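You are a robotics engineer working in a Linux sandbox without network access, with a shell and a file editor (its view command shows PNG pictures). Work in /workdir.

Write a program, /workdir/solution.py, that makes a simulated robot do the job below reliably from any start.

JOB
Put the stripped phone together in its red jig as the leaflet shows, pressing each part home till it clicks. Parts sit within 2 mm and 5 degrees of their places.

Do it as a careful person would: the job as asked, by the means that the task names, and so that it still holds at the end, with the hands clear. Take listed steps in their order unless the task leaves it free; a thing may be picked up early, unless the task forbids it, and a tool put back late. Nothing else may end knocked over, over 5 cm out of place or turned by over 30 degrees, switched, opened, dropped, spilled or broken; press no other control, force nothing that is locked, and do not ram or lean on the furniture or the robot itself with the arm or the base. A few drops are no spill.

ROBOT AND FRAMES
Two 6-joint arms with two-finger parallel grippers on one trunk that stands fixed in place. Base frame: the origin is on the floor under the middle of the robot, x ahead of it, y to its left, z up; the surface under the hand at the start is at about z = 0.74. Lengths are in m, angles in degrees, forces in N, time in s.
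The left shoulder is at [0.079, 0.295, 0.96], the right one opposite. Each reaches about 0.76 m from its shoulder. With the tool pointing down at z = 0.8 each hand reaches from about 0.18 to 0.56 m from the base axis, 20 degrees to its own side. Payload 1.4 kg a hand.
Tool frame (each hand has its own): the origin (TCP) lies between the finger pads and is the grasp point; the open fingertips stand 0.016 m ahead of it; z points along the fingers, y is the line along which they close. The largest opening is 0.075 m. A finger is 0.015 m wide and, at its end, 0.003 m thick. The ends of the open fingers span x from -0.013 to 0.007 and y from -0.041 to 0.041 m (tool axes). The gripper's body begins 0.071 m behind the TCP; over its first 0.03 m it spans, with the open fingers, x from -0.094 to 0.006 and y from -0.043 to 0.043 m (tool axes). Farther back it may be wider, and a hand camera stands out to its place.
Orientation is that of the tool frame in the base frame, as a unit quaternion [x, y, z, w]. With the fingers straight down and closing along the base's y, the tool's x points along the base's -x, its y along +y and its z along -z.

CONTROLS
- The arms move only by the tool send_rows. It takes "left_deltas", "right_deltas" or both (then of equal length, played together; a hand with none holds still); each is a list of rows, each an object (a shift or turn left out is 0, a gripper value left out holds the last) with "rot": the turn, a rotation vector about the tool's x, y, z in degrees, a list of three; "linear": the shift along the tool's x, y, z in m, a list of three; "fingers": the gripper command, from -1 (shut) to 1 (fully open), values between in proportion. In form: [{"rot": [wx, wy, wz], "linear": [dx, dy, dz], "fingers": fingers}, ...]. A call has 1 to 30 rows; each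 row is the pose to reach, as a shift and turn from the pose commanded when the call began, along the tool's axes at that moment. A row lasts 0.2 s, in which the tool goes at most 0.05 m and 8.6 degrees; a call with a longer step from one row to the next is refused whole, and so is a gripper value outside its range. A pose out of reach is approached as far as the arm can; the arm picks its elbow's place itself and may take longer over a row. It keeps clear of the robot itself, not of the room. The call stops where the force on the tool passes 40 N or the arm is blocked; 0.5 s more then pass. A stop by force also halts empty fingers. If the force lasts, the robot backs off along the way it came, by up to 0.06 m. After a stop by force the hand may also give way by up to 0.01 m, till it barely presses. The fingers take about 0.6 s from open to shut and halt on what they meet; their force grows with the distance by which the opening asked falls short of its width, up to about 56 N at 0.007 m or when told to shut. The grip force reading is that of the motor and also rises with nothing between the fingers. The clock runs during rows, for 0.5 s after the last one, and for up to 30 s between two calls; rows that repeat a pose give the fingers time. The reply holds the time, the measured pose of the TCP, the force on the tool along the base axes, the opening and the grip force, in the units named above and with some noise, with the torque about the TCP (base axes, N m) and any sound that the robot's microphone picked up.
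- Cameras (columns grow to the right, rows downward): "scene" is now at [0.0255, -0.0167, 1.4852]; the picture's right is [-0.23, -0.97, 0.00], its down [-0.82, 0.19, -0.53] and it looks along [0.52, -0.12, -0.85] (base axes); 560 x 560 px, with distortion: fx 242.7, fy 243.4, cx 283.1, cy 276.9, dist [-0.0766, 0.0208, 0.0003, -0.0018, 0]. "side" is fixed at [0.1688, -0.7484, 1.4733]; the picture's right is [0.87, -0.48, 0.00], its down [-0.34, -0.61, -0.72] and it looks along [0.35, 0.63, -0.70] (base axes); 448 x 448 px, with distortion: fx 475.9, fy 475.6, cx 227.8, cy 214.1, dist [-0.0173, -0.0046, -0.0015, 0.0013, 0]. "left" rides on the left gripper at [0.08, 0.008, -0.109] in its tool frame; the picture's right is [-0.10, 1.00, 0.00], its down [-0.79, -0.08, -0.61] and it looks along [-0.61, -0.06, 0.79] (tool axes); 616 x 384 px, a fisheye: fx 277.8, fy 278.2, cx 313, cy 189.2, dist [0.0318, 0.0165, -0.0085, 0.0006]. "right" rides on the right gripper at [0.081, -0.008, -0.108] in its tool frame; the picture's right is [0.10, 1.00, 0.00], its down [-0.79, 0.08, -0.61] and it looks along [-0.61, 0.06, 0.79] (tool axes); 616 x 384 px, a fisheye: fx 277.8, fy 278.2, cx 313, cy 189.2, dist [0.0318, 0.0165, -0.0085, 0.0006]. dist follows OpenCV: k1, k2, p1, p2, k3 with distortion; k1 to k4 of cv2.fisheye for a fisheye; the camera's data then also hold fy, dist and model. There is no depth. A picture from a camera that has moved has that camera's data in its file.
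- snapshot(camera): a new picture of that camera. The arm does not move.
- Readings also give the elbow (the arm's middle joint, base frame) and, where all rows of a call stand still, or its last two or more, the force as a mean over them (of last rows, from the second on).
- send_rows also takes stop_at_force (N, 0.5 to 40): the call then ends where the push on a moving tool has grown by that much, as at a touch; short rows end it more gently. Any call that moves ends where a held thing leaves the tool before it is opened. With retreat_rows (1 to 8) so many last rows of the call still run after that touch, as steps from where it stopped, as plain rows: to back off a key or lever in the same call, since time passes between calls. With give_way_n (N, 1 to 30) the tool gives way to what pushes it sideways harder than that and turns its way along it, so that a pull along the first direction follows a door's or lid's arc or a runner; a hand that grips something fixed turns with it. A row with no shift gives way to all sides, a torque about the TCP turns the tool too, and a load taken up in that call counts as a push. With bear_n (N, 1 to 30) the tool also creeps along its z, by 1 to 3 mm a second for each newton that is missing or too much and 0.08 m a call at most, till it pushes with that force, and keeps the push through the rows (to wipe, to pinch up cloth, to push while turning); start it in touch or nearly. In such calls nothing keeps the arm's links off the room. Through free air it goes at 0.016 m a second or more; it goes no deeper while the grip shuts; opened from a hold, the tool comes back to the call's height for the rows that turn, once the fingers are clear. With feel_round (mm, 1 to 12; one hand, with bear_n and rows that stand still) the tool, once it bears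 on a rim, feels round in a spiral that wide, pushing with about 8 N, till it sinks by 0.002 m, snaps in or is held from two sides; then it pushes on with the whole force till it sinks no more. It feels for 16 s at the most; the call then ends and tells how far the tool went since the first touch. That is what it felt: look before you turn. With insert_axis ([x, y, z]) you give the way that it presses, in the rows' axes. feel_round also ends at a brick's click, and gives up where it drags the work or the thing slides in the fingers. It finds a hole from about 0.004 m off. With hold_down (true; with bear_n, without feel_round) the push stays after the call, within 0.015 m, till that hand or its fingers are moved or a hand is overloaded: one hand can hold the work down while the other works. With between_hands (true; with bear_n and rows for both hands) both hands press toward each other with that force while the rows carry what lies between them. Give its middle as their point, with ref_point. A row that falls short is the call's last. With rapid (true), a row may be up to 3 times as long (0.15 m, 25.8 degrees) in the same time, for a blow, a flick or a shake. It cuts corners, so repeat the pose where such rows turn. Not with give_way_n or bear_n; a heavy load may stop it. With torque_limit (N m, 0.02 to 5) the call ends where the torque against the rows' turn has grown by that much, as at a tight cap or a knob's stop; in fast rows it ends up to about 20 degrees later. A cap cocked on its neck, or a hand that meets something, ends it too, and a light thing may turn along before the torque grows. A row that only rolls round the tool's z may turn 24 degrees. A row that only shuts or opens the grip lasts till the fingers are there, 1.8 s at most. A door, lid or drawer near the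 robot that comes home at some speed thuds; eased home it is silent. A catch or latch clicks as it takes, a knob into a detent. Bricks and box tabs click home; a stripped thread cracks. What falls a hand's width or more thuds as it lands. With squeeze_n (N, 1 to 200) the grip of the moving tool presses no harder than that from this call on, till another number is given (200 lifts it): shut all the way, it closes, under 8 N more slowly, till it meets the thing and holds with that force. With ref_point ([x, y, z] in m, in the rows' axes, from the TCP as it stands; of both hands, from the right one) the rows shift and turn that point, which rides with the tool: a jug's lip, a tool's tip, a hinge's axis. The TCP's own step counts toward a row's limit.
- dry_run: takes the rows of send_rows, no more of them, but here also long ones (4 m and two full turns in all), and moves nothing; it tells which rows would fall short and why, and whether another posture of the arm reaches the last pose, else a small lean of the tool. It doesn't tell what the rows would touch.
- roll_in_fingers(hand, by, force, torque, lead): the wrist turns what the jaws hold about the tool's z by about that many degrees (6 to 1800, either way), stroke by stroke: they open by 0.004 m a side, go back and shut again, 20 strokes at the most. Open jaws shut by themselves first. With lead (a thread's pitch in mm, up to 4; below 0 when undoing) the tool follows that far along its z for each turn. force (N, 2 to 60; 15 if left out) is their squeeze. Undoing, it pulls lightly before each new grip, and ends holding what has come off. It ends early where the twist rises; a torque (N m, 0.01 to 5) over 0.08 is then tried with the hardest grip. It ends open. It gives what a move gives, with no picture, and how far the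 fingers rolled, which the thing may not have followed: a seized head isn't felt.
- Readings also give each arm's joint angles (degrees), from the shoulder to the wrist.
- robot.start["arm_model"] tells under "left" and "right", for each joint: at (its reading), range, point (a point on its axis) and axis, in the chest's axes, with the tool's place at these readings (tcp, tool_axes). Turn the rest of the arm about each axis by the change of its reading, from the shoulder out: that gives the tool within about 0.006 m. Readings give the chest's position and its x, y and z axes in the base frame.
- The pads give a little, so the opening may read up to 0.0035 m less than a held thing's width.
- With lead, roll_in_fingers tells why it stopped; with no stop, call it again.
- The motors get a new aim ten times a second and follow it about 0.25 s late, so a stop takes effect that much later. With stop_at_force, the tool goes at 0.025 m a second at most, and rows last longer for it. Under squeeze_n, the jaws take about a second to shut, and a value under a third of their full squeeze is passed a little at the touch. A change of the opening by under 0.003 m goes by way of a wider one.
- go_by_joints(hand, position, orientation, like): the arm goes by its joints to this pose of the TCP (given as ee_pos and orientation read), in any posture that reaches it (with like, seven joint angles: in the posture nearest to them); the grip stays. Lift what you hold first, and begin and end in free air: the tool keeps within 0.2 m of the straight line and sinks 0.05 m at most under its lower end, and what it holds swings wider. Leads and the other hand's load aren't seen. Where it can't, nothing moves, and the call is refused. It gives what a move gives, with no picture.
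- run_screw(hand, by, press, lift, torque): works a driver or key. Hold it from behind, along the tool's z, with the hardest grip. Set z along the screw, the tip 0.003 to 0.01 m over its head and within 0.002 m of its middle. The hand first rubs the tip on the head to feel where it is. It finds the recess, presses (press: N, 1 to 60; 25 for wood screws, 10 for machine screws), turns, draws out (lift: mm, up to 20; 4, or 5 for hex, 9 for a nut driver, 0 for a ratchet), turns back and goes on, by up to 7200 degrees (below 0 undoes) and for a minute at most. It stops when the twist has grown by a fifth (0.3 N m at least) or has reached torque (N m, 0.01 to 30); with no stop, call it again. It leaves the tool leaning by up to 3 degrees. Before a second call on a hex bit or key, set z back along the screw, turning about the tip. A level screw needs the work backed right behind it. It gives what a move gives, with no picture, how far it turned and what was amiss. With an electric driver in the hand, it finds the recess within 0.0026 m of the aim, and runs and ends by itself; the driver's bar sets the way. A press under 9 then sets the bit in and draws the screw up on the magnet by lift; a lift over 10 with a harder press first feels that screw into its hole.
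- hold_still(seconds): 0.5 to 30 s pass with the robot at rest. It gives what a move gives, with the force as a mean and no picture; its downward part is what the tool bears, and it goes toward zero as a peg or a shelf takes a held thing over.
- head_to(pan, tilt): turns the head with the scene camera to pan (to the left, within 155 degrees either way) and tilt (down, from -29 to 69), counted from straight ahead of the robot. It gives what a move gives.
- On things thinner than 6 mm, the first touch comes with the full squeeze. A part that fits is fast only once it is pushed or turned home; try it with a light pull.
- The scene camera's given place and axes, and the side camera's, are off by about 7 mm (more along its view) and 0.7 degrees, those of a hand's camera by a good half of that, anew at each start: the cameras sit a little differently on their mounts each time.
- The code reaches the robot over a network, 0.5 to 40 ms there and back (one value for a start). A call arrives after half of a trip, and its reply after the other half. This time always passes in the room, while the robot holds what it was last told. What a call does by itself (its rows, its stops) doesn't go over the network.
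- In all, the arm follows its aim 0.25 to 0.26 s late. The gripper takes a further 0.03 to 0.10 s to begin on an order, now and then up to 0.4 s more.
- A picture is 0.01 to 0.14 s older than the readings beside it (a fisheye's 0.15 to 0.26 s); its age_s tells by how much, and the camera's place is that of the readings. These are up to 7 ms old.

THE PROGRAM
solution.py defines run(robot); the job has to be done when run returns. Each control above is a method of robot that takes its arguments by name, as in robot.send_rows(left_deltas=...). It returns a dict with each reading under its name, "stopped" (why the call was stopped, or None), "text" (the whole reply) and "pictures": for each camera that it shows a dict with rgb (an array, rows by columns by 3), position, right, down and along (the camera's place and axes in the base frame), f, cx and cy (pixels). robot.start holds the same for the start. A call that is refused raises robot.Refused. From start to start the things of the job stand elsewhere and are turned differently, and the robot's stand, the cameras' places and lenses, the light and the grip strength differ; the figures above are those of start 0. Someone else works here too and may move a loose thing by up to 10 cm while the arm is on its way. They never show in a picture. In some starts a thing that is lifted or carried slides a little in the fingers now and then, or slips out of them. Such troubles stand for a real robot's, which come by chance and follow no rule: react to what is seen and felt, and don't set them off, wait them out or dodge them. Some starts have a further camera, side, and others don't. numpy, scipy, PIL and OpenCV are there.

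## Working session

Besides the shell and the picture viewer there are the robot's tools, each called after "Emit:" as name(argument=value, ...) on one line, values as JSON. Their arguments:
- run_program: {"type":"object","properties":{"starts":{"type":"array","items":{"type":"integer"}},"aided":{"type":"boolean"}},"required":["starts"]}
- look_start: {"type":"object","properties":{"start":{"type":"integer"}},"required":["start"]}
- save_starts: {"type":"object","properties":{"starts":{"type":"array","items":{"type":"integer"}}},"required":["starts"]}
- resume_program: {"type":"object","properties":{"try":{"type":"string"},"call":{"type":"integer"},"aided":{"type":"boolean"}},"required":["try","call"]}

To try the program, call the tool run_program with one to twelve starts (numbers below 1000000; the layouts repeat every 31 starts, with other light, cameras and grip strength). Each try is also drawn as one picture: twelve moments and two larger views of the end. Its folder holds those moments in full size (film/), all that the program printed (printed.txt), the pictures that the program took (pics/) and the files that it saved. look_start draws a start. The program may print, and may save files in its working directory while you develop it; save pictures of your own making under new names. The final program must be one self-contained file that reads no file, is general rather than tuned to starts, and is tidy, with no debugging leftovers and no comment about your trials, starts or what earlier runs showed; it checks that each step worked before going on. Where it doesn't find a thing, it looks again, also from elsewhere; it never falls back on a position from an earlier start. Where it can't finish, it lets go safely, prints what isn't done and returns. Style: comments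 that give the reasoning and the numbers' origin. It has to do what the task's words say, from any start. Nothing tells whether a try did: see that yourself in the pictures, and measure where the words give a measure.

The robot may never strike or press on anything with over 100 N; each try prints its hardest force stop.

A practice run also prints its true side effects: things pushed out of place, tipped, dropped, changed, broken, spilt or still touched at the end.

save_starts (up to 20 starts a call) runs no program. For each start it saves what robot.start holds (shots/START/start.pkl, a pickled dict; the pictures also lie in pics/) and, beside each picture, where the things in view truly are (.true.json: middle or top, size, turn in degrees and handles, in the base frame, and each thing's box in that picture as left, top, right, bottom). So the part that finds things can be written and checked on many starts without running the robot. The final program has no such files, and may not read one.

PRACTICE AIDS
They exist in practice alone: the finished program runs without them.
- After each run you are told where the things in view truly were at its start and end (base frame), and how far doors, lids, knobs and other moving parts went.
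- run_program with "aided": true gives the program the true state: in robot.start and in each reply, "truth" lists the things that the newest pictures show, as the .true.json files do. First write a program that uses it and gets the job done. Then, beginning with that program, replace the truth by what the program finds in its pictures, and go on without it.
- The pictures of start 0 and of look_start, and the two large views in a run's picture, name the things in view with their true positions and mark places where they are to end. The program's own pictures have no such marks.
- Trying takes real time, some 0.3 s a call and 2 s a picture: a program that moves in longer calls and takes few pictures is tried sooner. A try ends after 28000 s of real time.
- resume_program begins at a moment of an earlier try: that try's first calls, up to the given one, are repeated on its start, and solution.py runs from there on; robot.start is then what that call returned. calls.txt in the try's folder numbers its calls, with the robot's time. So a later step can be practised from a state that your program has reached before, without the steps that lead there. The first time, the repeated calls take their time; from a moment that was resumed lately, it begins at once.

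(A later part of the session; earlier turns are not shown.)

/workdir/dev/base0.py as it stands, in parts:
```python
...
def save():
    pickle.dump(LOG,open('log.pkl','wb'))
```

View /tmp/a.png

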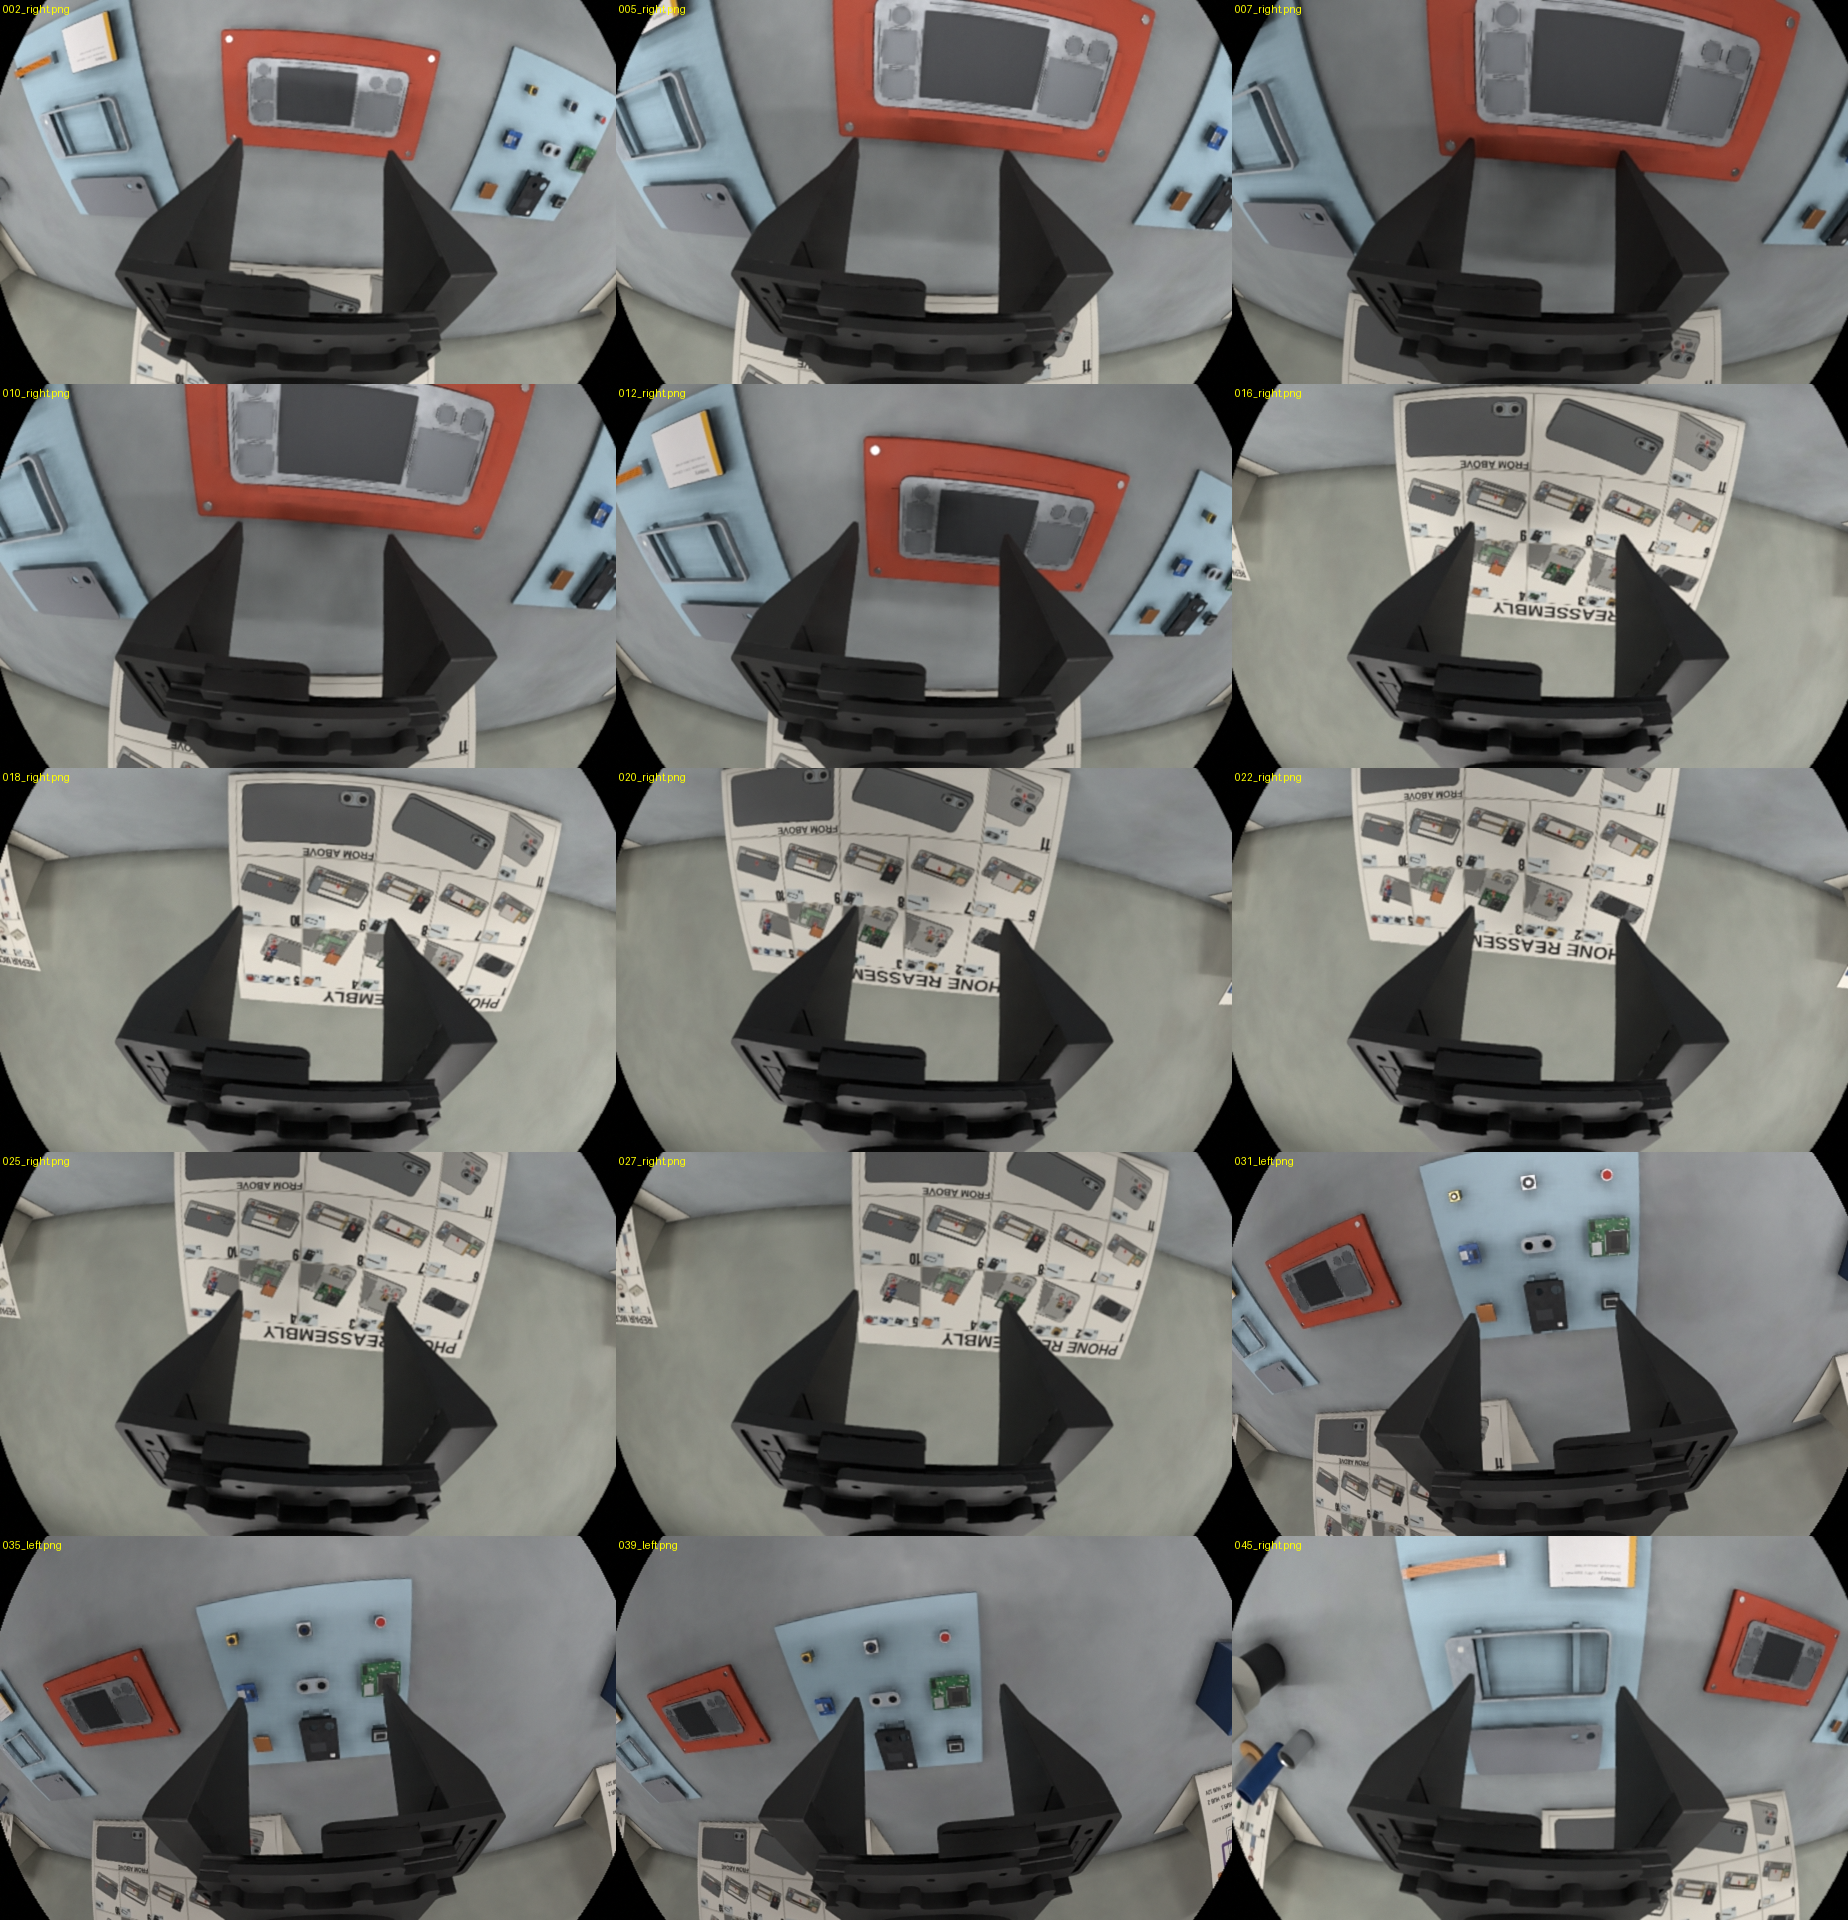

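```bash
cd /workdir/runs/004_start0/pics; python3 - <<'E'
from PIL import Image
a=Image.open('020_right.png').crop((90,0,470,240)).rotate(180).resize((1520,960),Image.LANCZOS)
b=Image.open('007_right.png').crop((190,0,570,190)).rotate(180).resize((1520,760),Image.LANCZOS)
W=Image.new('RGB',(1520,1720));W.paste(a,(0,0));W.paste(b,(0,960));W.save('/tmp/a.png')
E
ls ../film; python3 -c "
from PIL import Image
print(Image.open('../film.png').size)"
```

```text
00_0s.png
01_6s.png
02_6s.png
03_11s.png
04_17s.png
05_17s.png
06_23s.png
07_23s.png
08_29s.png
09_34s.png
10_34s.png
11_37s.png
(1280, 1000)
```

View /tmp/a.png

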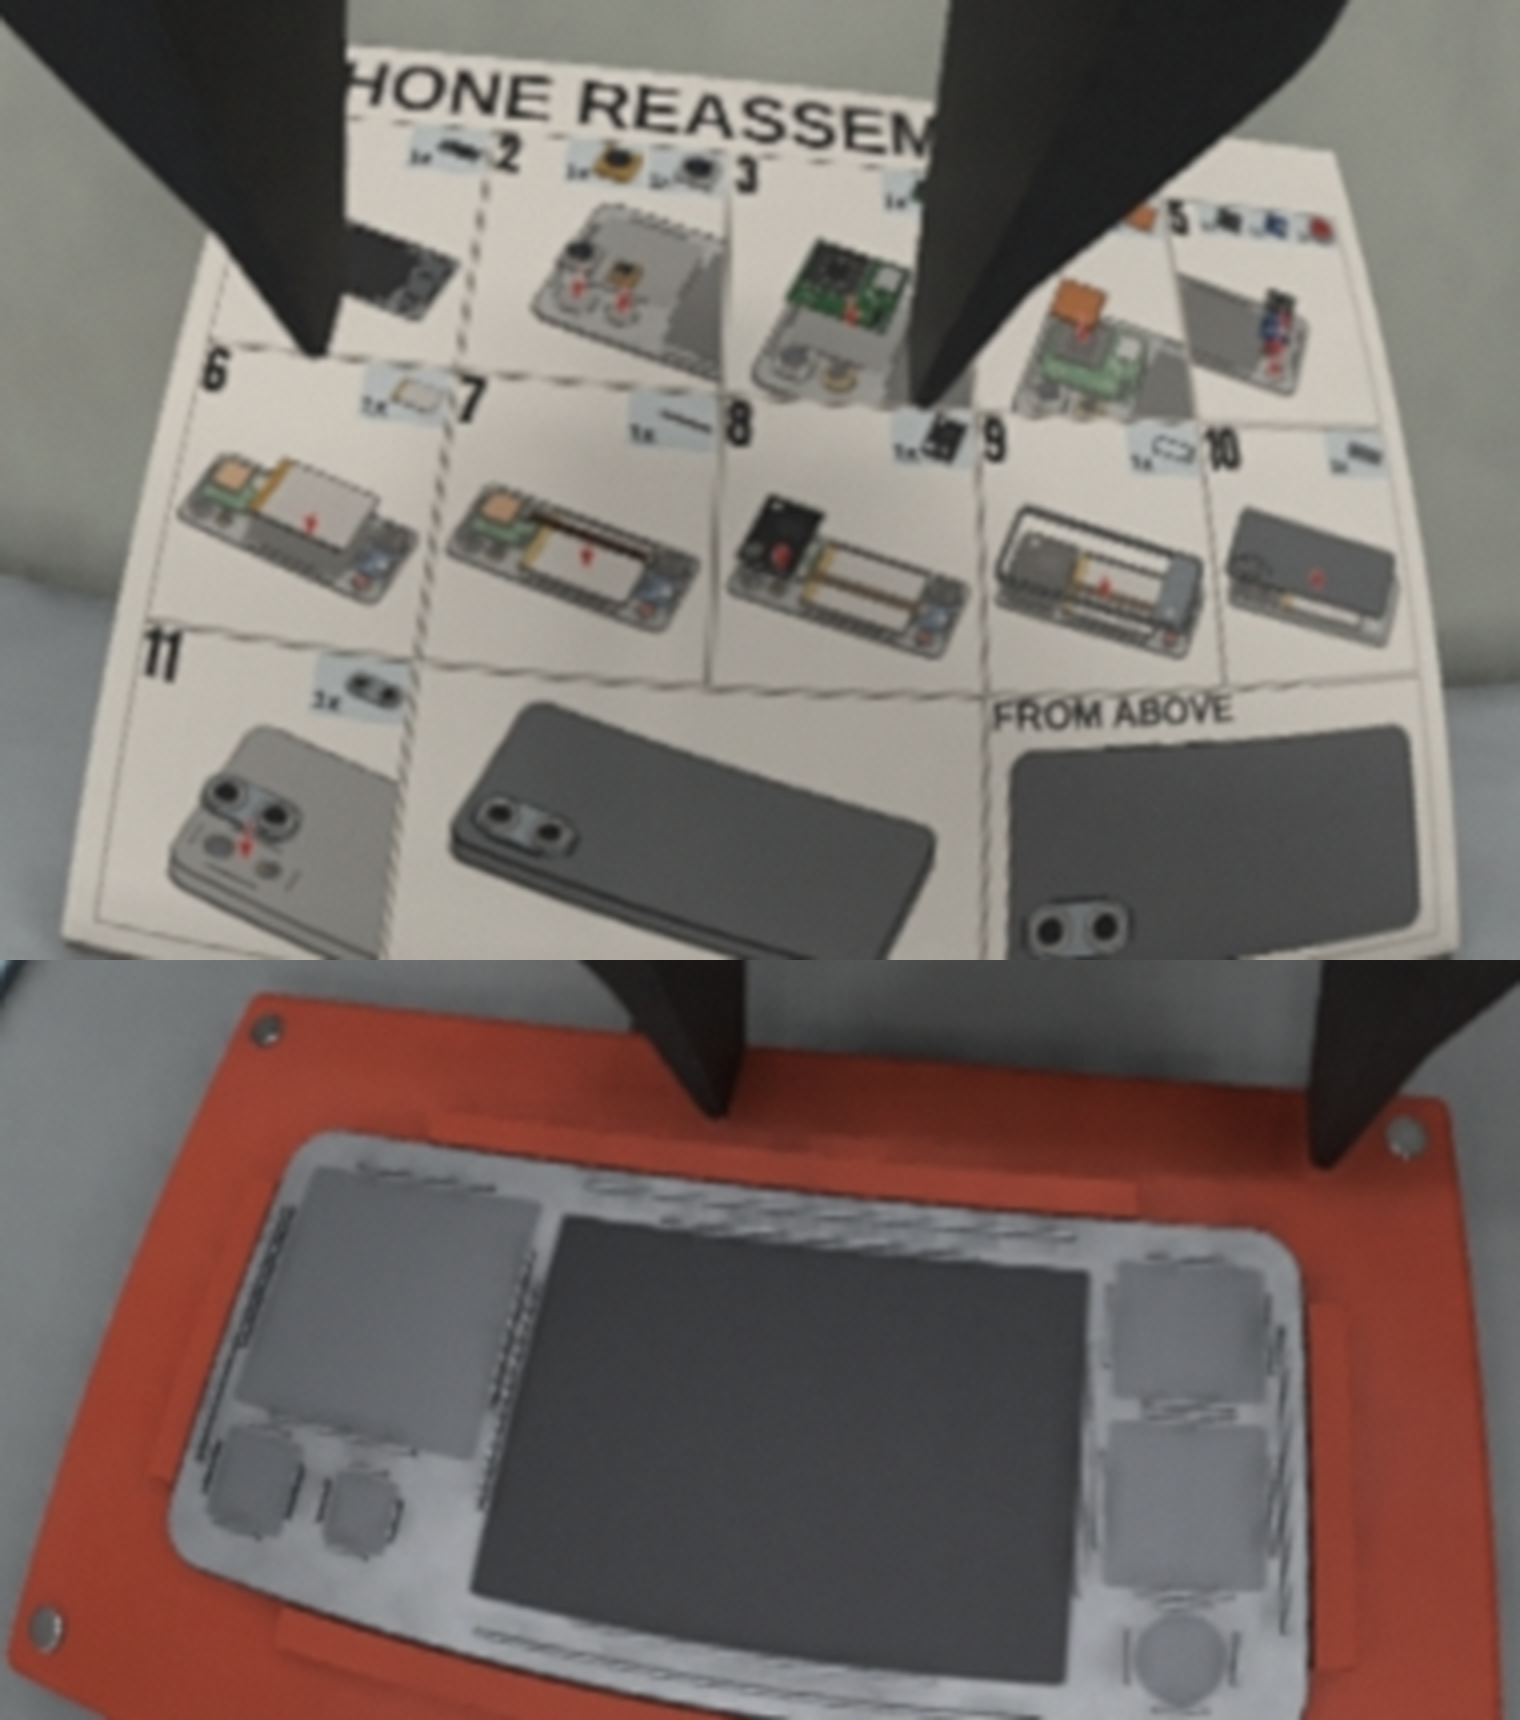

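View /workdir/runs/004_start0/film.png

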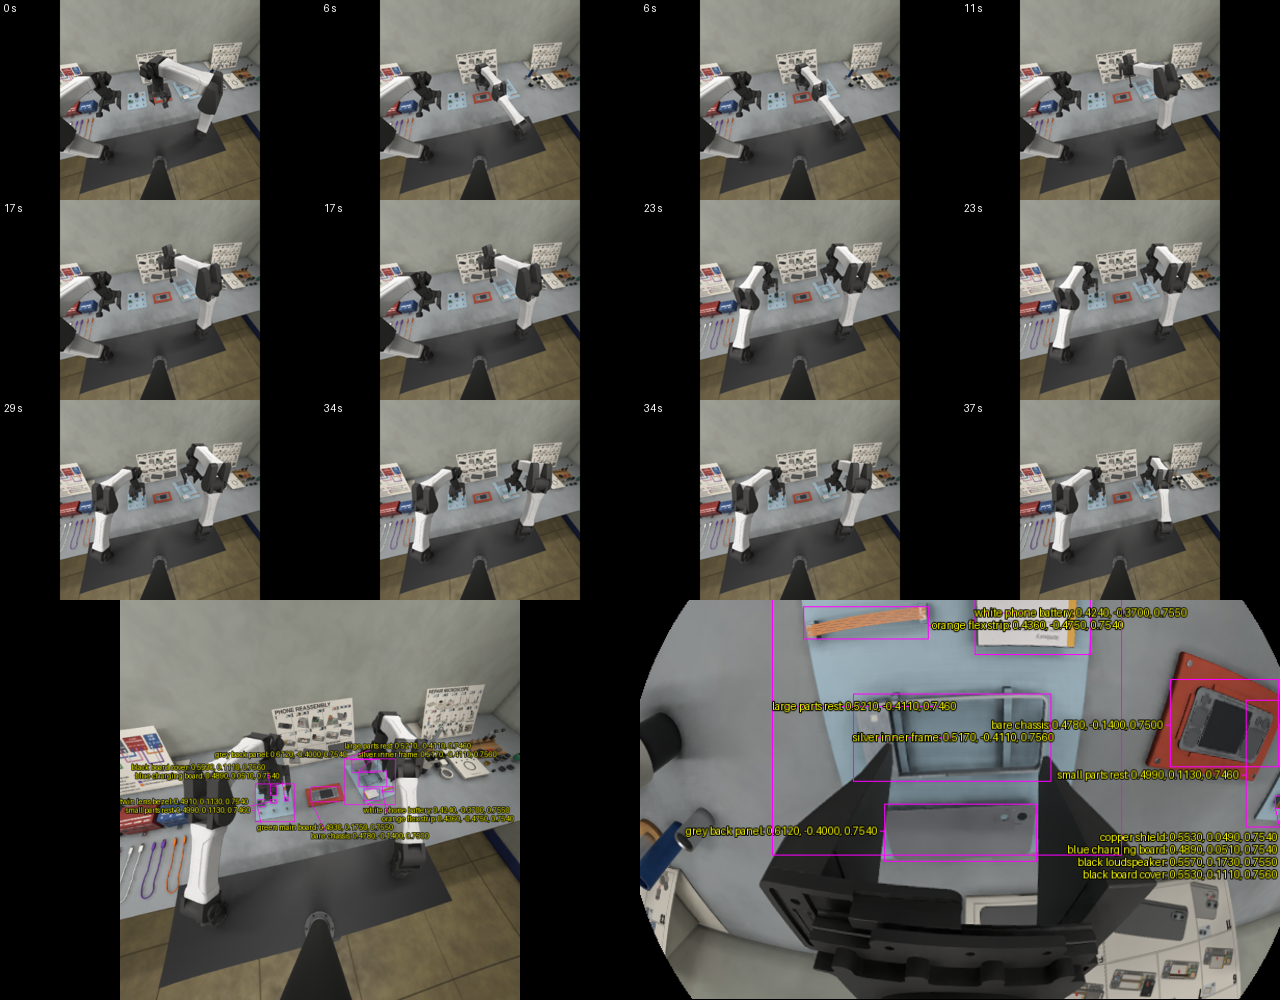

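```bash
cd /workdir; cat > dev/kinfit.py <<'E'
import pickle,numpy as np
from scipy.spatial.transform import Rotation as Rot
for s in [0,1,2,5,9]:
    d=pickle.load(open(f'shots/{s}/start.pkl','rb'))
    for h in ('left','right'):
        m=d['arm_model'][h]; P=np.array(m['point']);A=np.array(m['axis']);T=np.array(m['tool_axes']);t=np.array(m['tcp'])
        z=T[2]
        # W: intersection of axis 6 and 7
        M=np.c_[A[5],-A[6]]; u=np.linalg.lstsq(M,P[6]-P[5],rcond=None)[0]; W=P[5]+u[0]*A[5]
        print(s,h,P[0],np.round([np.linalg.norm((P[1]-P[0])[:2]),np.linalg.norm(P[3]-P[1]),np.linalg.norm(P[4]-P[3]),np.linalg.norm(W-P[4]),(W-P[4])@A[5],(W-P[4])@A[4]],4),np.round(T@(t-W),4),np.round(T@A[6],3), np.round(np.array(d[h+'_ee_pos'])-t,4))
E
python3 dev/kinfit.py; ls -la --time-style=full-iso runs/004_start0 runs/004_start0/pics | head -30; cat runs/004_start0/pics/002_right.json; python3 - <<'E'
import pickle
L=pickle.load(open('/workdir/runs/004_start0/log.pkl','rb'))
print(L[0][1].keys()); print(L[0][1]['right_ee_pos'],L[0][1]['right_orientation']); print({k:v for k,v in L[1][1]['pictures']['right'].items() if k!='rgb'}); print(L[1][1]['truth'][:2])
E
```

```text
0 left [ 0.06    0.3    -0.0409] [ 2.000e-02  2.640e-01  2.522e-01  7.400e-02  0.000e+00 -1.000e-04] [0.0439 0.     0.1663] [-0. -0. -1.] [-1.0e-04 -1.0e-04  9.6e-01]
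0 right [ 0.06   -0.3    -0.0409] [ 2.000e-02  2.640e-01  2.522e-01  7.400e-02 -0.000e+00 -1.000e-04] [0.044  0.     0.1663] [-0. -0.  1.] [1.000e-04 1.000e-04 9.601e-01]
1 left [ 0.06    0.3    -0.0409] [ 0.02    0.264   0.2523  0.0741 -0.      0.    ] [ 4.400e-02 -1.000e-04  1.663e-01] [-0.  0. -1.] [0.0e+00 1.0e-04 9.6e-01]
1 right [ 0.06   -0.3    -0.0409] [ 2.000e-02  2.640e-01  2.523e-01  7.400e-02  1.000e-04 -0.000e+00] [4.390e-02 1.000e-04 1.663e-01] [0. 0. 1.] [-1.0e-04 -1.0e-04  9.6e-01]
2 left [ 0.06    0.3    -0.0409] [2.000e-02 2.640e-01 2.523e-01 7.400e-02 1.000e-04 1.000e-04] [ 0.0441 -0.      0.1663] [ 0.  0. -1.] [ 2.0e-04 -1.0e-04  9.6e-01]
2 right [ 0.06   -0.3    -0.0409] [ 0.02    0.264   0.2522  0.074   0.     -0.    ] [ 0.044  -0.      0.1663] [ 0. -0.  1.] [ 0.000e+00 -1.000e-04  9.599e-01]
5 left [ 0.06    0.3    -0.0409] [ 2.000e-02  2.640e-01  2.522e-01  7.400e-02 -1.000e-04  0.000e+00] [ 0.0439 -0.      0.1663] [ 0.  0. -1.] [0.000e+00 1.000e-04 9.602e-01]
5 right [ 0.06   -0.3    -0.0409] [ 2.000e-02  2.640e-01  2.523e-01  7.400e-02  1.000e-04 -0.000e+00] [ 0.0439 -0.      0.1664] [ 0. -0.  1.] [ 0.000e+00 -1.000e-04  9.601e-01]
9 left [ 0.06    0.3    -0.0409] [ 0.02    0.264   0.2523  0.074  -0.     -0.    ] [ 0.0439 -0.      0.1663] [-0.  0. -1.] [ 1.0e-04 -2.0e-04  9.6e-01]
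9 right [ 0.06   -0.3    -0.0409] [ 0.02    0.264   0.2522  0.074  -0.     -0.    ] [0.044  0.     0.1663] [ 0. -0.  1.] [ 0.000e+00 -3.000e-04  9.601e-01]
runs/004_start0:
total 14992
drwxr-xr-x 4 agent agent     4096 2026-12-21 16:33:36.002679730 +0000 .
drwxr-xr-x 4 agent agent     4096 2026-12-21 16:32:30.654677478 +0000 ..
-rw-r--r-- 1 agent agent      878 1970-01-01 00:00:00.000000000 +0000 calls.txt
drwxr-xr-x 2 agent agent     4096 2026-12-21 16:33:35.982679729 +0000 film
-rw-r--r-- 1 agent agent   933996 1970-01-01 00:00:00.000000000 +0000 film.png
-rw-r--r-- 1 agent agent 14379315 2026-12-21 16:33:28.862679484 +0000 log.pkl
drwxr-xr-x 2 agent agent     4096 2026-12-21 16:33:28.820072594 +0000 pics
-rw-r--r-- 1 agent agent     5865 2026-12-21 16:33:27.311079658 +0000 printed.txt
-rw-r--r-- 1 agent agent     3086 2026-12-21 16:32:30.661572158 +0000 solution.py

runs/004_start0/pics:
total 7184
drwxr-xr-x 2 agent agent   4096 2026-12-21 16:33:28.820072594 +0000 .
drwxr-xr-x 4 agent agent   4096 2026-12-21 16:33:36.002679730 +0000 ..
-rw-r--r-- 1 agent agent    274 1970-01-01 00:00:00.000000000 +0000 000_left.json
-rw-r--r-- 1 agent agent 299664 1970-01-01 00:00:00.000000000 +0000 000_left.png
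-rw-r--r-- 1 agent agent    275 1970-01-01 00:00:00.000000000 +0000 000_right.json
-rw-r--r-- 1 agent agent 284597 1970-01-01 00:00:00.000000000 +0000 000_right.png
-rw-r--r-- 1 agent agent    276 1970-01-01 00:00:00.000000000 +0000 000_scene.json
-rw-r--r-- 1 agent agent 385075 1970-01-01 00:00:00.000000000 +0000 000_scene.png
-rw-r--r-- 1 agent agent    279 1970-01-01 00:00:00.000000000 +0000 000_side.json
-rw-r--r-- 1 agent agent 275003 1970-01-01 00:00:00.000000000 +0000 000_side.png
-rw-r--r-- 1 agent agent    275 1970-01-01 00:00:00.000000000 +0000 002_right.json
-rw-r--r-- 1 agent agent 288775 1970-01-01 00:00:00.000000000 +0000 002_right.png
-rw-r--r-- 1 agent agent    276 1970-01-01 00:00:00.000000000 +0000 003_right.json
-rw-r--r-- 1 agent agent 289474 1970-01-01 00:00:00.000000000 +0000 003_right.png
-rw-r--r-- 1 agent agent    270 1970-01-01 00:00:00.000000000 +0000 005_right.json
-rw-r--r-- 1 agent agent 288162 1970-01-01 00:00:00.000000000 +0000 005_right.png
{"position": [0.3948, -0.1468, 0.9794], "right": [-0.0987, 0.9951, -0.0053], "down": [0.7796, 0.0806, 0.6211], "along": [0.6185, 0.0572, -0.7837], "f": 277.8, "cx": 313.0, "cy": 189.2, "fy": 278.2, "dist": [0.0318, 0.0165, -0.0085, 0.0006], "model": "fisheye", "age_s": 0.25}dict_keys(['stopped', 'text', 'clock', 'left_ee_pos', 'left_orientation', 'left_force', 'left_moment', 'left_grip_width', 'left_grasp_force', 'left_joint angles', 'left_elbow', 'right_ee_pos', 'right_orientation', 'right_force', 'right_moment', 'right_grip_width', 'right_grasp_force', 'right_joint angles', 'right_elbow', "right joints allow a turn about the tool's z of", 'chest position', 'chest axes', 'head pan, tilt', 'truth', 'pictures'])
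[0.478, -0.1398, 0.8716] [0.001, 1.0, -0.003, 0.005]
{'position': array([ 0.3949, -0.1468,  0.9794]), 'right': array([-0.0987,  0.9951, -0.0053]), 'down': array([0.7796, 0.0806, 0.6211]), 'along': array([ 0.6185,  0.0572, -0.7836]), 'f': 277.8, 'cx': 313.0, 'cy': 189.2, 'fy': 278.2, 'dist': array([ 0.0318,  0.0165, -0.0085,  0.0006]), 'model': 'fisheye', 'age_s': 0.246}
[{'name': 'main camera', 'centre': [0.437, 0.115, 0.755], 'size': [0.012, 0.012, 0.005], 'yaw': -92.0, 'tilt': 0, 'foot_top_z': [0.753, 0.758]}, {'name': 'macro camera', 'centre': [0.435, 0.053, 0.755], 'size': [0.009, 0.009, 0.005], 'yaw': -92.0, 'tilt': 0, 'foot_top_z': [0.753, 0.758]}]
```

```bash
cd /workdir; cat > dev/kin.py <<'E'
import numpy as np
from scipy.spatial.transform import Rotation as Rot
DOWN=np.diag([-1.,1.,-1.])
def rz(a):
    c,s=np.cos(np.radians(a)),np.sin(np.radians(a)); return np.array([[c,-s,0],[s,c,0],[0,0,1.]])
def ry(a):
    c,s=np.cos(np.radians(a)),np.sin(np.radians(a)); return np.array([[c,0,s],[0,1.,0],[-s,0,c]])
def rx(a):
    c,s=np.cos(np.radians(a)),np.sin(np.radians(a)); return np.array([[1.,0,0],[0,c,-s],[0,s,c]])
BASE={'left':np.array([0.06,0.3,0.96]),'right':np.array([0.06,-0.3,0.96])}
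A0,L1,L2,L3=0.02,0.264,0.25224,0.074
BEND=13.76
TOOL=np.array([0.044,0,0.1663])
# q = azimuth, shoulder, elbow, wrist pitch, wrist side, roll   (own signs, same for both arms)
def fk(h,q):
    R1=rz(q[0]); p=BASE[h]+R1@[A0,0,0]
    p=p+R1@ry(q[1])@[0,0,L1]
    p=p+R1@ry(q[1]+q[2]-BEND)@[0,0,L2]
    R3=R1@ry(q[1]+q[2]+q[3]); p=p+R3@[0,0,L3]
    R=R3@rx(q[4])@rz(q[5])
    return p+R@TOOL,R
def ik(h,p,R):
    W=p-R@TOOL-BASE[h]
    az=np.degrees(np.arctan2(W[1],W[0])); M=rz(-az)@R; z=M[:,2]
    side=np.degrees(np.arcsin(-z[1])); pitch=np.degrees(np.arctan2(z[0],z[2]))%360
    N=(ry(pitch)@rx(side)).T@M; roll=np.degrees(np.arctan2(N[1,0],N[0,0]))
    r=np.hypot(W[0],W[1])-A0-L3*np.sin(np.radians(pitch)); zz=W[2]-L3*np.cos(np.radians(pitch))
    d=np.hypot(r,zz); c=(d*d-L1*L1-L2*L2)/(2*L1*L2)
    if abs(c)>1: return None
    e=np.arccos(c); s=np.degrees(np.arctan2(r,zz)-np.arctan2(L2*np.sin(e),L1+L2*np.cos(e))); e=np.degrees(e)+BEND
    return np.array([az,s,e,pitch-s-e,side,roll])
def ok(h,p,R,emin=35):
    q=ik(h,p,R)
    return q is not None and q[2]>=emin and abs(q[3])<86 and abs(q[5])<115 and q[1]<115
E
cat > dev/t1.py <<'E'
import sys;sys.path.insert(0,'dev')
from kin import *
import pickle
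L=pickle.load(open('runs/004_start0/log.pkl','rb'))
for tag,r,c in L[::6]:
    for h in ('left','right'):
        p=np.array(r[h+'_ee_pos']);R=Rot.from_quat(r[h+'_orientation']).as_matrix()
        q=ik(h,p,R); print(h,np.round(q,1),r[h+'_joint angles'],np.round(fk(h,q)[0]-p,5))
E
python3 dev/t1.py
```

```text
left [-13.2   9.2  99.3  71.1  -0.4 -13.1] [13.2, 9.3, 0.0, 99.3, 71.2, 90.5, 13.2] [ 0.  0. -0.]
right [19.3 54.5 49.5 75.6  0.5 19.4] [19.3, 54.4, 0.0, 49.6, 75.5, 90.5, 19.4] [ 0. -0. -0.]
left [-13.2   9.2  99.3  71.1  -0.4 -13.1] [13.2, 9.3, 0.0, 99.2, 71.2, 90.5, 13.2] [0. 0. 0.]
right [16.2 79.1 18.7 78.5  0.2 16.1] [16.2, 81.8, 0.0, 13.4, 81.3, 90.2, 16.1] [ 0.  0. -0.]
left [-13.2   9.2  99.3  71.1  -0.4 -13.1] [13.2, 9.3, 0.0, 99.2, 71.2, 90.5, 13.2] [ 0.  0. -0.]
right [14.9 25.  95.1  6.7 11.9  9.3] [14.8, 25.0, 0.0, 95.0, 6.8, 101.8, 9.2] [-0.  0.  0.]
left [-13.2   9.2  99.3  71.1  -0.4 -13.1] [13.2, 9.3, 0.0, 99.2, 71.2, 90.5, 13.2] [ 0.  0. -0.]
right [25.7 30.5 72.7 24.8 20.5 15.2] [25.7, 30.5, 0.0, 72.8, 24.6, 110.4, 15.2] [-0. -0.  0.]
left [-21.   66.4  25.   87.8  -0.4 -20.7] [20.9, 66.5, 0.0, 24.8, 87.9, 90.4, 20.7] [-0.  0.  0.]
right [-7.  29.9 67.8 81.4 -0.6 -7. ] [-7.0, 29.9, 0.0, 67.7, 81.4, 89.3, -7.0] [0. 0. 0.]
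left [-21.   67.7  24.4  86.9  -0.2 -21.1] [21.0, 67.9, 0.0, 24.0, 87.1, 90.2, 21.2] [ 0.  0. -0.]
right [-7.  29.9 67.7 81.5 -0.6 -7. ] [-7.0, 29.9, 0.0, 67.7, 81.5, 89.3, -7.0] [-0.  0.  0.]
left [-28.8  51.7  55.   72.2  -0.1 -28.5] [28.8, 51.8, 0.0, 54.9, 72.3, 90.1, 28.6] [-0.  0.  0.]
right [-12.7  54.6  37.3  81.2  -0.5 -12.6] [-12.7, 54.5, 0.0, 37.5, 81.0, 89.4, -12.6] [-0.  0.  0.]
left [-28.8  51.8  54.9  72.2  -0.1 -28.6] [28.8, 51.8, 0.0, 54.8, 72.3, 90.1, 28.6] [0. 0. 0.]
right [-12.6  58.6  31.8  80.3  -0.6 -12.7] [-12.7, 58.6, 0.0, 31.8, 80.3, 89.5, -12.8] [-0.  0.  0.]
```

```bash
cd /workdir; cat dev/kin.py - > dev/base1.py <<'E'
import pickle, time
LOG=[]
class Bot:
    def __init__(s,robot):
        s.r=robot; s.last=robot.start
        s.cmd={h:s.pose(h) for h in ('left','right')}
        s.rec('start',robot.start)
    def pose(s,h):
        return np.array(s.last[h+'_ee_pos']),Rot.from_quat(s.last[h+'_orientation']).as_matrix()
    def rec(s,tag,r):
        s.last=r
        LOG.append((tag,{k:v for k,v in r.items()},{h:(s.cmd[h][0].copy(),s.cmd[h][1].copy()) for h in s.cmd}))
        return r
    def go(s,h,p,R=None,fingers=None,v=0.03,w=7,hold=1,tag='go',**kw):
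        p0,R0=s.cmd[h]; p=np.array(p,float)
        if R is None: R=R0
        if not ok(h,p,R,25):
            print('UNREACHABLE',h,p,ik(h,p,R)); return None
        d=R0.T@(p-p0); rv=np.degrees(Rot.from_matrix(R0.T@R).as_rotvec())
        n=int(max(1,np.ceil(np.linalg.norm(d)/v),np.ceil(np.linalg.norm(rv)/w)))
        rows=[dict(linear=list(d*k/n),rot=list(rv*k/n)) for k in list(range(1,n+1))+[n]*hold]
        if fingers is not None:
            for r in rows: r['fingers']=fingers
        r=s.r.send_rows(**{h+'_deltas':rows},**kw)
        s.cmd[h]=(p,R)
        s.rec(tag,r)
        q,Q=s.pose(h)
        ex=[l for l in r['text'].split('\n') if not l.startswith(('left_','right_','chest','head','clock','left joints allow','right joints allow'))]
        print(len(LOG)-1,tag,h,'t',r['clock'],'p',np.round(q*1e3,1),'err',np.round((q-p)*1e3,1),'deg',np.round(np.degrees(Rot.from_matrix(Q@R.T).as_rotvec()),1),'F',r[h+'_force'],'w',r[h+'_grip_width'],r[h+'_grasp_force'],r['stopped'] or '',ex or '')
        if r['stopped'] or 'out of reach' in r['text']: s.cmd[h]=(q,Q)
        return r
    def snap(s,c,tag='snap'):
        r=s.r.snapshot(camera=c)
        r={**s.last,**r}
        return s.rec(tag,r)
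def save():
    pickle.dump(LOG,open('log.pkl','wb'))
E
cat dev/base1.py - > solution.py <<'E'
def run(robot):
    b=Bot(robot)
    try:
        T={t['name']:t for t in robot.start['truth']}
        # finger openings against the bare table
        b.go('right',[0.33,-0.25,0.82],DOWN); b.go('left',[0.33,0.3,0.82],DOWN)
        for h in ('left','right'):
            for f in (1,0.5,0,-0.5,-0.75,-1):
                b.go(h,b.cmd[h][0],fingers=f,hold=4,tag='fing'); b.snap(h,'fing')
        # look at the right fingers with the left camera
        b.go('right',[0.36,-0.02,0.86],DOWN,fingers=-0.3)
        R=rz(-90)@DOWN
        b.go('left',[0.36,0.3,0.9],R,fingers=1)
        b.go('left',[0.37,0.1,0.9],rz(-90)@ry(-45)@DOWN); b.snap('left','other')
        b.go('left',[0.37,0.05,0.88],rz(-90)@ry(-45)@DOWN); b.snap('left','other')
        b.go('left',[0.37,0.15,0.9],rz(-90)@ry(-45)@DOWN)
        b.go('right',[0.36,-0.02,0.86],rz(90)@DOWN)
        b.go('left',[0.37,0.05,0.88],rz(-90)@ry(-45)@DOWN); b.snap('left','other')
        b.go('left',[0.37,0.25,0.9],rz(-90)@ry(-45)@DOWN)
        b.go('left',[0.40,0.2,0.86],DOWN)
        # jig from many sides
        c=np.array([0.478,-0.14,0.752])
        for yaw,off in [(90,(0,0.05,0.035)),(90,(0,0.0,0.035)),(90,(0,0.09,0.035)),(45,(0.02,0.03,0.035)),(0,(0.03,0,0.035)),(0,(0.03,0.04,0.03)),(0,(0.03,-0.04,0.03)),(-45,(0.03,-0.04,0.035)),(-85,(0,-0.05,0.035)),(-85,(0,-0.1,0.035))]:
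            if b.go('right',c+off,rz(yaw)@DOWN,fingers=1): b.snap('right','jig')
        b.go('right',[0.4,-0.25,0.86],DOWN)
        # drag the small rest
        b.go('left',[0.465,0.145,0.80],DOWN,fingers=-1); b.snap('left')
        for z in (0.77,0.765,0.76,0.756,0.752,0.748):
            b.go('left',[0.465,0.145,z])
        b.snap('left')
        b.go('left',[0.435,0.145,0.748],v=0.005); b.snap('left')
        b.go('left',[0.435,0.145,0.82]); b.snap('left')
    finally:
        save()
E
```

```text
(no output)
```

Emit:
run_program(starts=[0], aided=true)

```text
start 0: the program ran to its end; ended at 75 s after 70 calls; force stops 0; side effects: none; picture: runs/005_start0/film.png
truly, at the start (base frame, m): main camera middle [0.437, 0.115, 0.755], turned -92.0 degrees; macro camera middle [0.435, 0.053, 0.755], turned -92.0 degrees; green main board middle [0.493, 0.175, 0.755], turned -92.0 degrees; copper shield middle [0.553, 0.049, 0.754], turned -92.0 degrees; blue charging board middle [0.489, 0.051, 0.754], turned -92.0 degrees; black loudspeaker middle [0.557, 0.173, 0.755], turned -92.0 degrees; white phone battery middle [0.424, -0.37, 0.755], turned -83.0 degrees; orange flex strip middle [0.436, -0.475, 0.754], turned -83.0 degrees; black board cover middle [0.553, 0.111, 0.756], turned -92.0 degrees; silver inner frame middle [0.517, -0.411, 0.756], turned -83.0 degrees; grey back panel middle [0.612, -0.4, 0.754], turned -83.0 degrees; twin lens bezel middle [0.491, 0.113, 0.754], turned -92.0 degrees; small parts rest middle [0.499, 0.113, 0.746], turned -92.0 degrees; bare chassis middle [0.478, -0.14, 0.75], turned -90.0 degrees; orange plug middle [0.379, 0.523, 0.745], turned -90.0 degrees
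truly, at the end (base frame, m): main camera middle [0.437, 0.115, 0.755], turned -92.0 degrees; macro camera middle [0.435, 0.053, 0.755], turned -92.0 degrees; green main board middle [0.493, 0.175, 0.755], turned -92.0 degrees; copper shield middle [0.553, 0.049, 0.754], turned -92.0 degrees; vibration motor middle [0.439, 0.177, 0.755], turned -92.0 degrees; blue charging board middle [0.489, 0.051, 0.754], turned -92.0 degrees; black loudspeaker middle [0.557, 0.173, 0.755], turned -92.0 degrees; white phone battery middle [0.424, -0.37, 0.755], turned -83.0 degrees; orange flex strip middle [0.436, -0.475, 0.754], turned -83.0 degrees; black board cover middle [0.553, 0.111, 0.756], turned -92.0 degrees; silver inner frame middle [0.517, -0.411, 0.756], turned -83.0 degrees; grey back panel middle [0.612, -0.4, 0.754], turned -83.0 degrees; twin lens bezel middle [0.491, 0.113, 0.754], turned -92.0 degrees; small parts rest middle [0.499, 0.113, 0.746], turned -92.0 degrees; bare chassis middle [0.478, -0.14, 0.75], turned -90.0 degrees; large parts rest middle [0.521, -0.411, 0.746], turned -83.0 degrees
0.  -0.1] F [-2.0, -1.1, 0.6] w 0.0754 0.1  
38 go left t 45.5 p [400.8 199.3 863.8] err [ 0.8 -0.7  3.8] deg [-0.8 -0.3 -0.5] F [-3.7, 1.2, 0.1] w 0.0754 0.1  
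39 go right t 47.4 p [477.7 -88.3 792.3] err [-0.3  1.7  5.3] deg [ 0.2 -0.7  0. ] F [-2.6, -1.7, 0.5] w 0.0749 0.1  
41 go right t 48.6 p [ 477.2 -139.8  783.7] err [-0.8  0.2 -3.3] deg [-0.6  0.8 -0.2] F [2.9, 2.0, 0.2] w 0.0749 0.1  
43 go right t 50.0 p [479.7 -51.4 790.2] err [ 1.7 -1.4  3.2] deg [ 0.3 -0.5  0.3] F [-0.3, -1.1, -0.6] w 0.0749 0.0  
45 go right t 52.1 p [ 499.  -108.3  791.5] err [1.  1.7 4.5] deg [ 0.3 -0.7  0.7] F [-7.1, -3.0, 0.0] w 0.0749 0.1  
47 go right t 54.3 p [ 505.5 -139.4  781.5] err [-2.5  0.6 -5.5] deg [-0.5  0.9  0.8] F [0.9, -0.1, -0.9] w 0.0749 0.0  
UNREACHABLE right [ 0.508 -0.1    0.782] [22.12194197 78.98426099 22.08185419 78.93388482 -0.         22.12194197]
49 go right t 55.5 p [ 507.1 -181.5  776.2] err [-0.9 -1.5 -5.8] deg [-0.5  1.   0. ] F [5.6, 1.2, -0.6] w 0.0749 0.1  
51 go right t 57.7 p [ 504.8 -179.5  781.6] err [-3.2  0.5 -5.4] deg [-0.4  0.9  0.7] F [3.5, 1.2, -0.4] w 0.0749 0.1  
53 go right t 59.7 p [ 475.7 -189.6  782. ] err [-2.3  0.4 -5. ] deg [-0.4  0.8  0.7] F [-0.3, -0.2, 0.5] w 0.0749 0.0  
55 go right t 60.9 p [ 478.  -239.4  781.6] err [ 0.   0.6 -5.4] deg [-0.4  1.  -0.1] F [0.9, 0.5, -0.2] w 0.0749 0.0  
57 go right t 64.2 p [ 401.9 -251.2  857. ] err [ 1.9 -1.2 -3. ] deg [-0.1  0.2 -0.8] F [2.1, 0.5, -0.4] w 0.0749 0.1  
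58 go left t 65.8 p [464.5 142.7 806.4] err [-0.5 -2.3  6.4] deg [-0.9 -0.7 -0.5] F [-3.4, 1.3, -1.0] w 0.0 39.5  
60 go left t 67.0 p [467.3 141.1 782. ] err [ 2.3 -3.9 12. ] deg [-1.  -0.9 -0.5] F [1.0, -0.1, 0.3] w 0.0 39.7  
61 go left t 67.9 p [466.9 141.2 774.4] err [ 1.9 -3.8  9.4] deg [-0.9 -0.6 -0.5] F [0.1, -0.3, 0.7] w 0.0 39.2  
62 go left t 68.8 p [466.8 141.  768.2] err [ 1.8 -4.   8.2] deg [-0.8 -0.5 -0.5] F [0.0, 0.5, 0.1] w 0.0 39.6  
63 go left t 69.8 p [466.7 141.  763.5] err [ 1.7 -4.   7.5] deg [-0.8 -0.2 -0.5] F [-1.1, 0.7, 0.6] w 0.0 39.5  
64 go left t 70.7 p [468.7 140.4 761.3] err [ 3.7 -4.6  9.3] deg [-0.9 -0.8 -0.5] F [0.9, -0.2, 1.4] w 0.0 39.6  
65 go left t 71.7 p [468.2 140.7 760.3] err [ 3.2 -4.3 12.3] deg [-0.9 -0.8 -0.5] F [1.4, -0.3, 3.3] w 0.0 38.7  
67 go left t 73.8 p [463.4 140.3 760.8] err [28.4 -4.7 12.8] deg [-1.7 -5.7 -0.2] F [5.8, -0.3, 3.6] w 0.0 39.9  
69 go left t 75.2 p [432.8 146.9 814.5] err [-2.2  1.9 -5.5] deg [ 0.5  0.6 -0.6] F [-0.7, -0.4, -1.3] w 0.0 39.4
```

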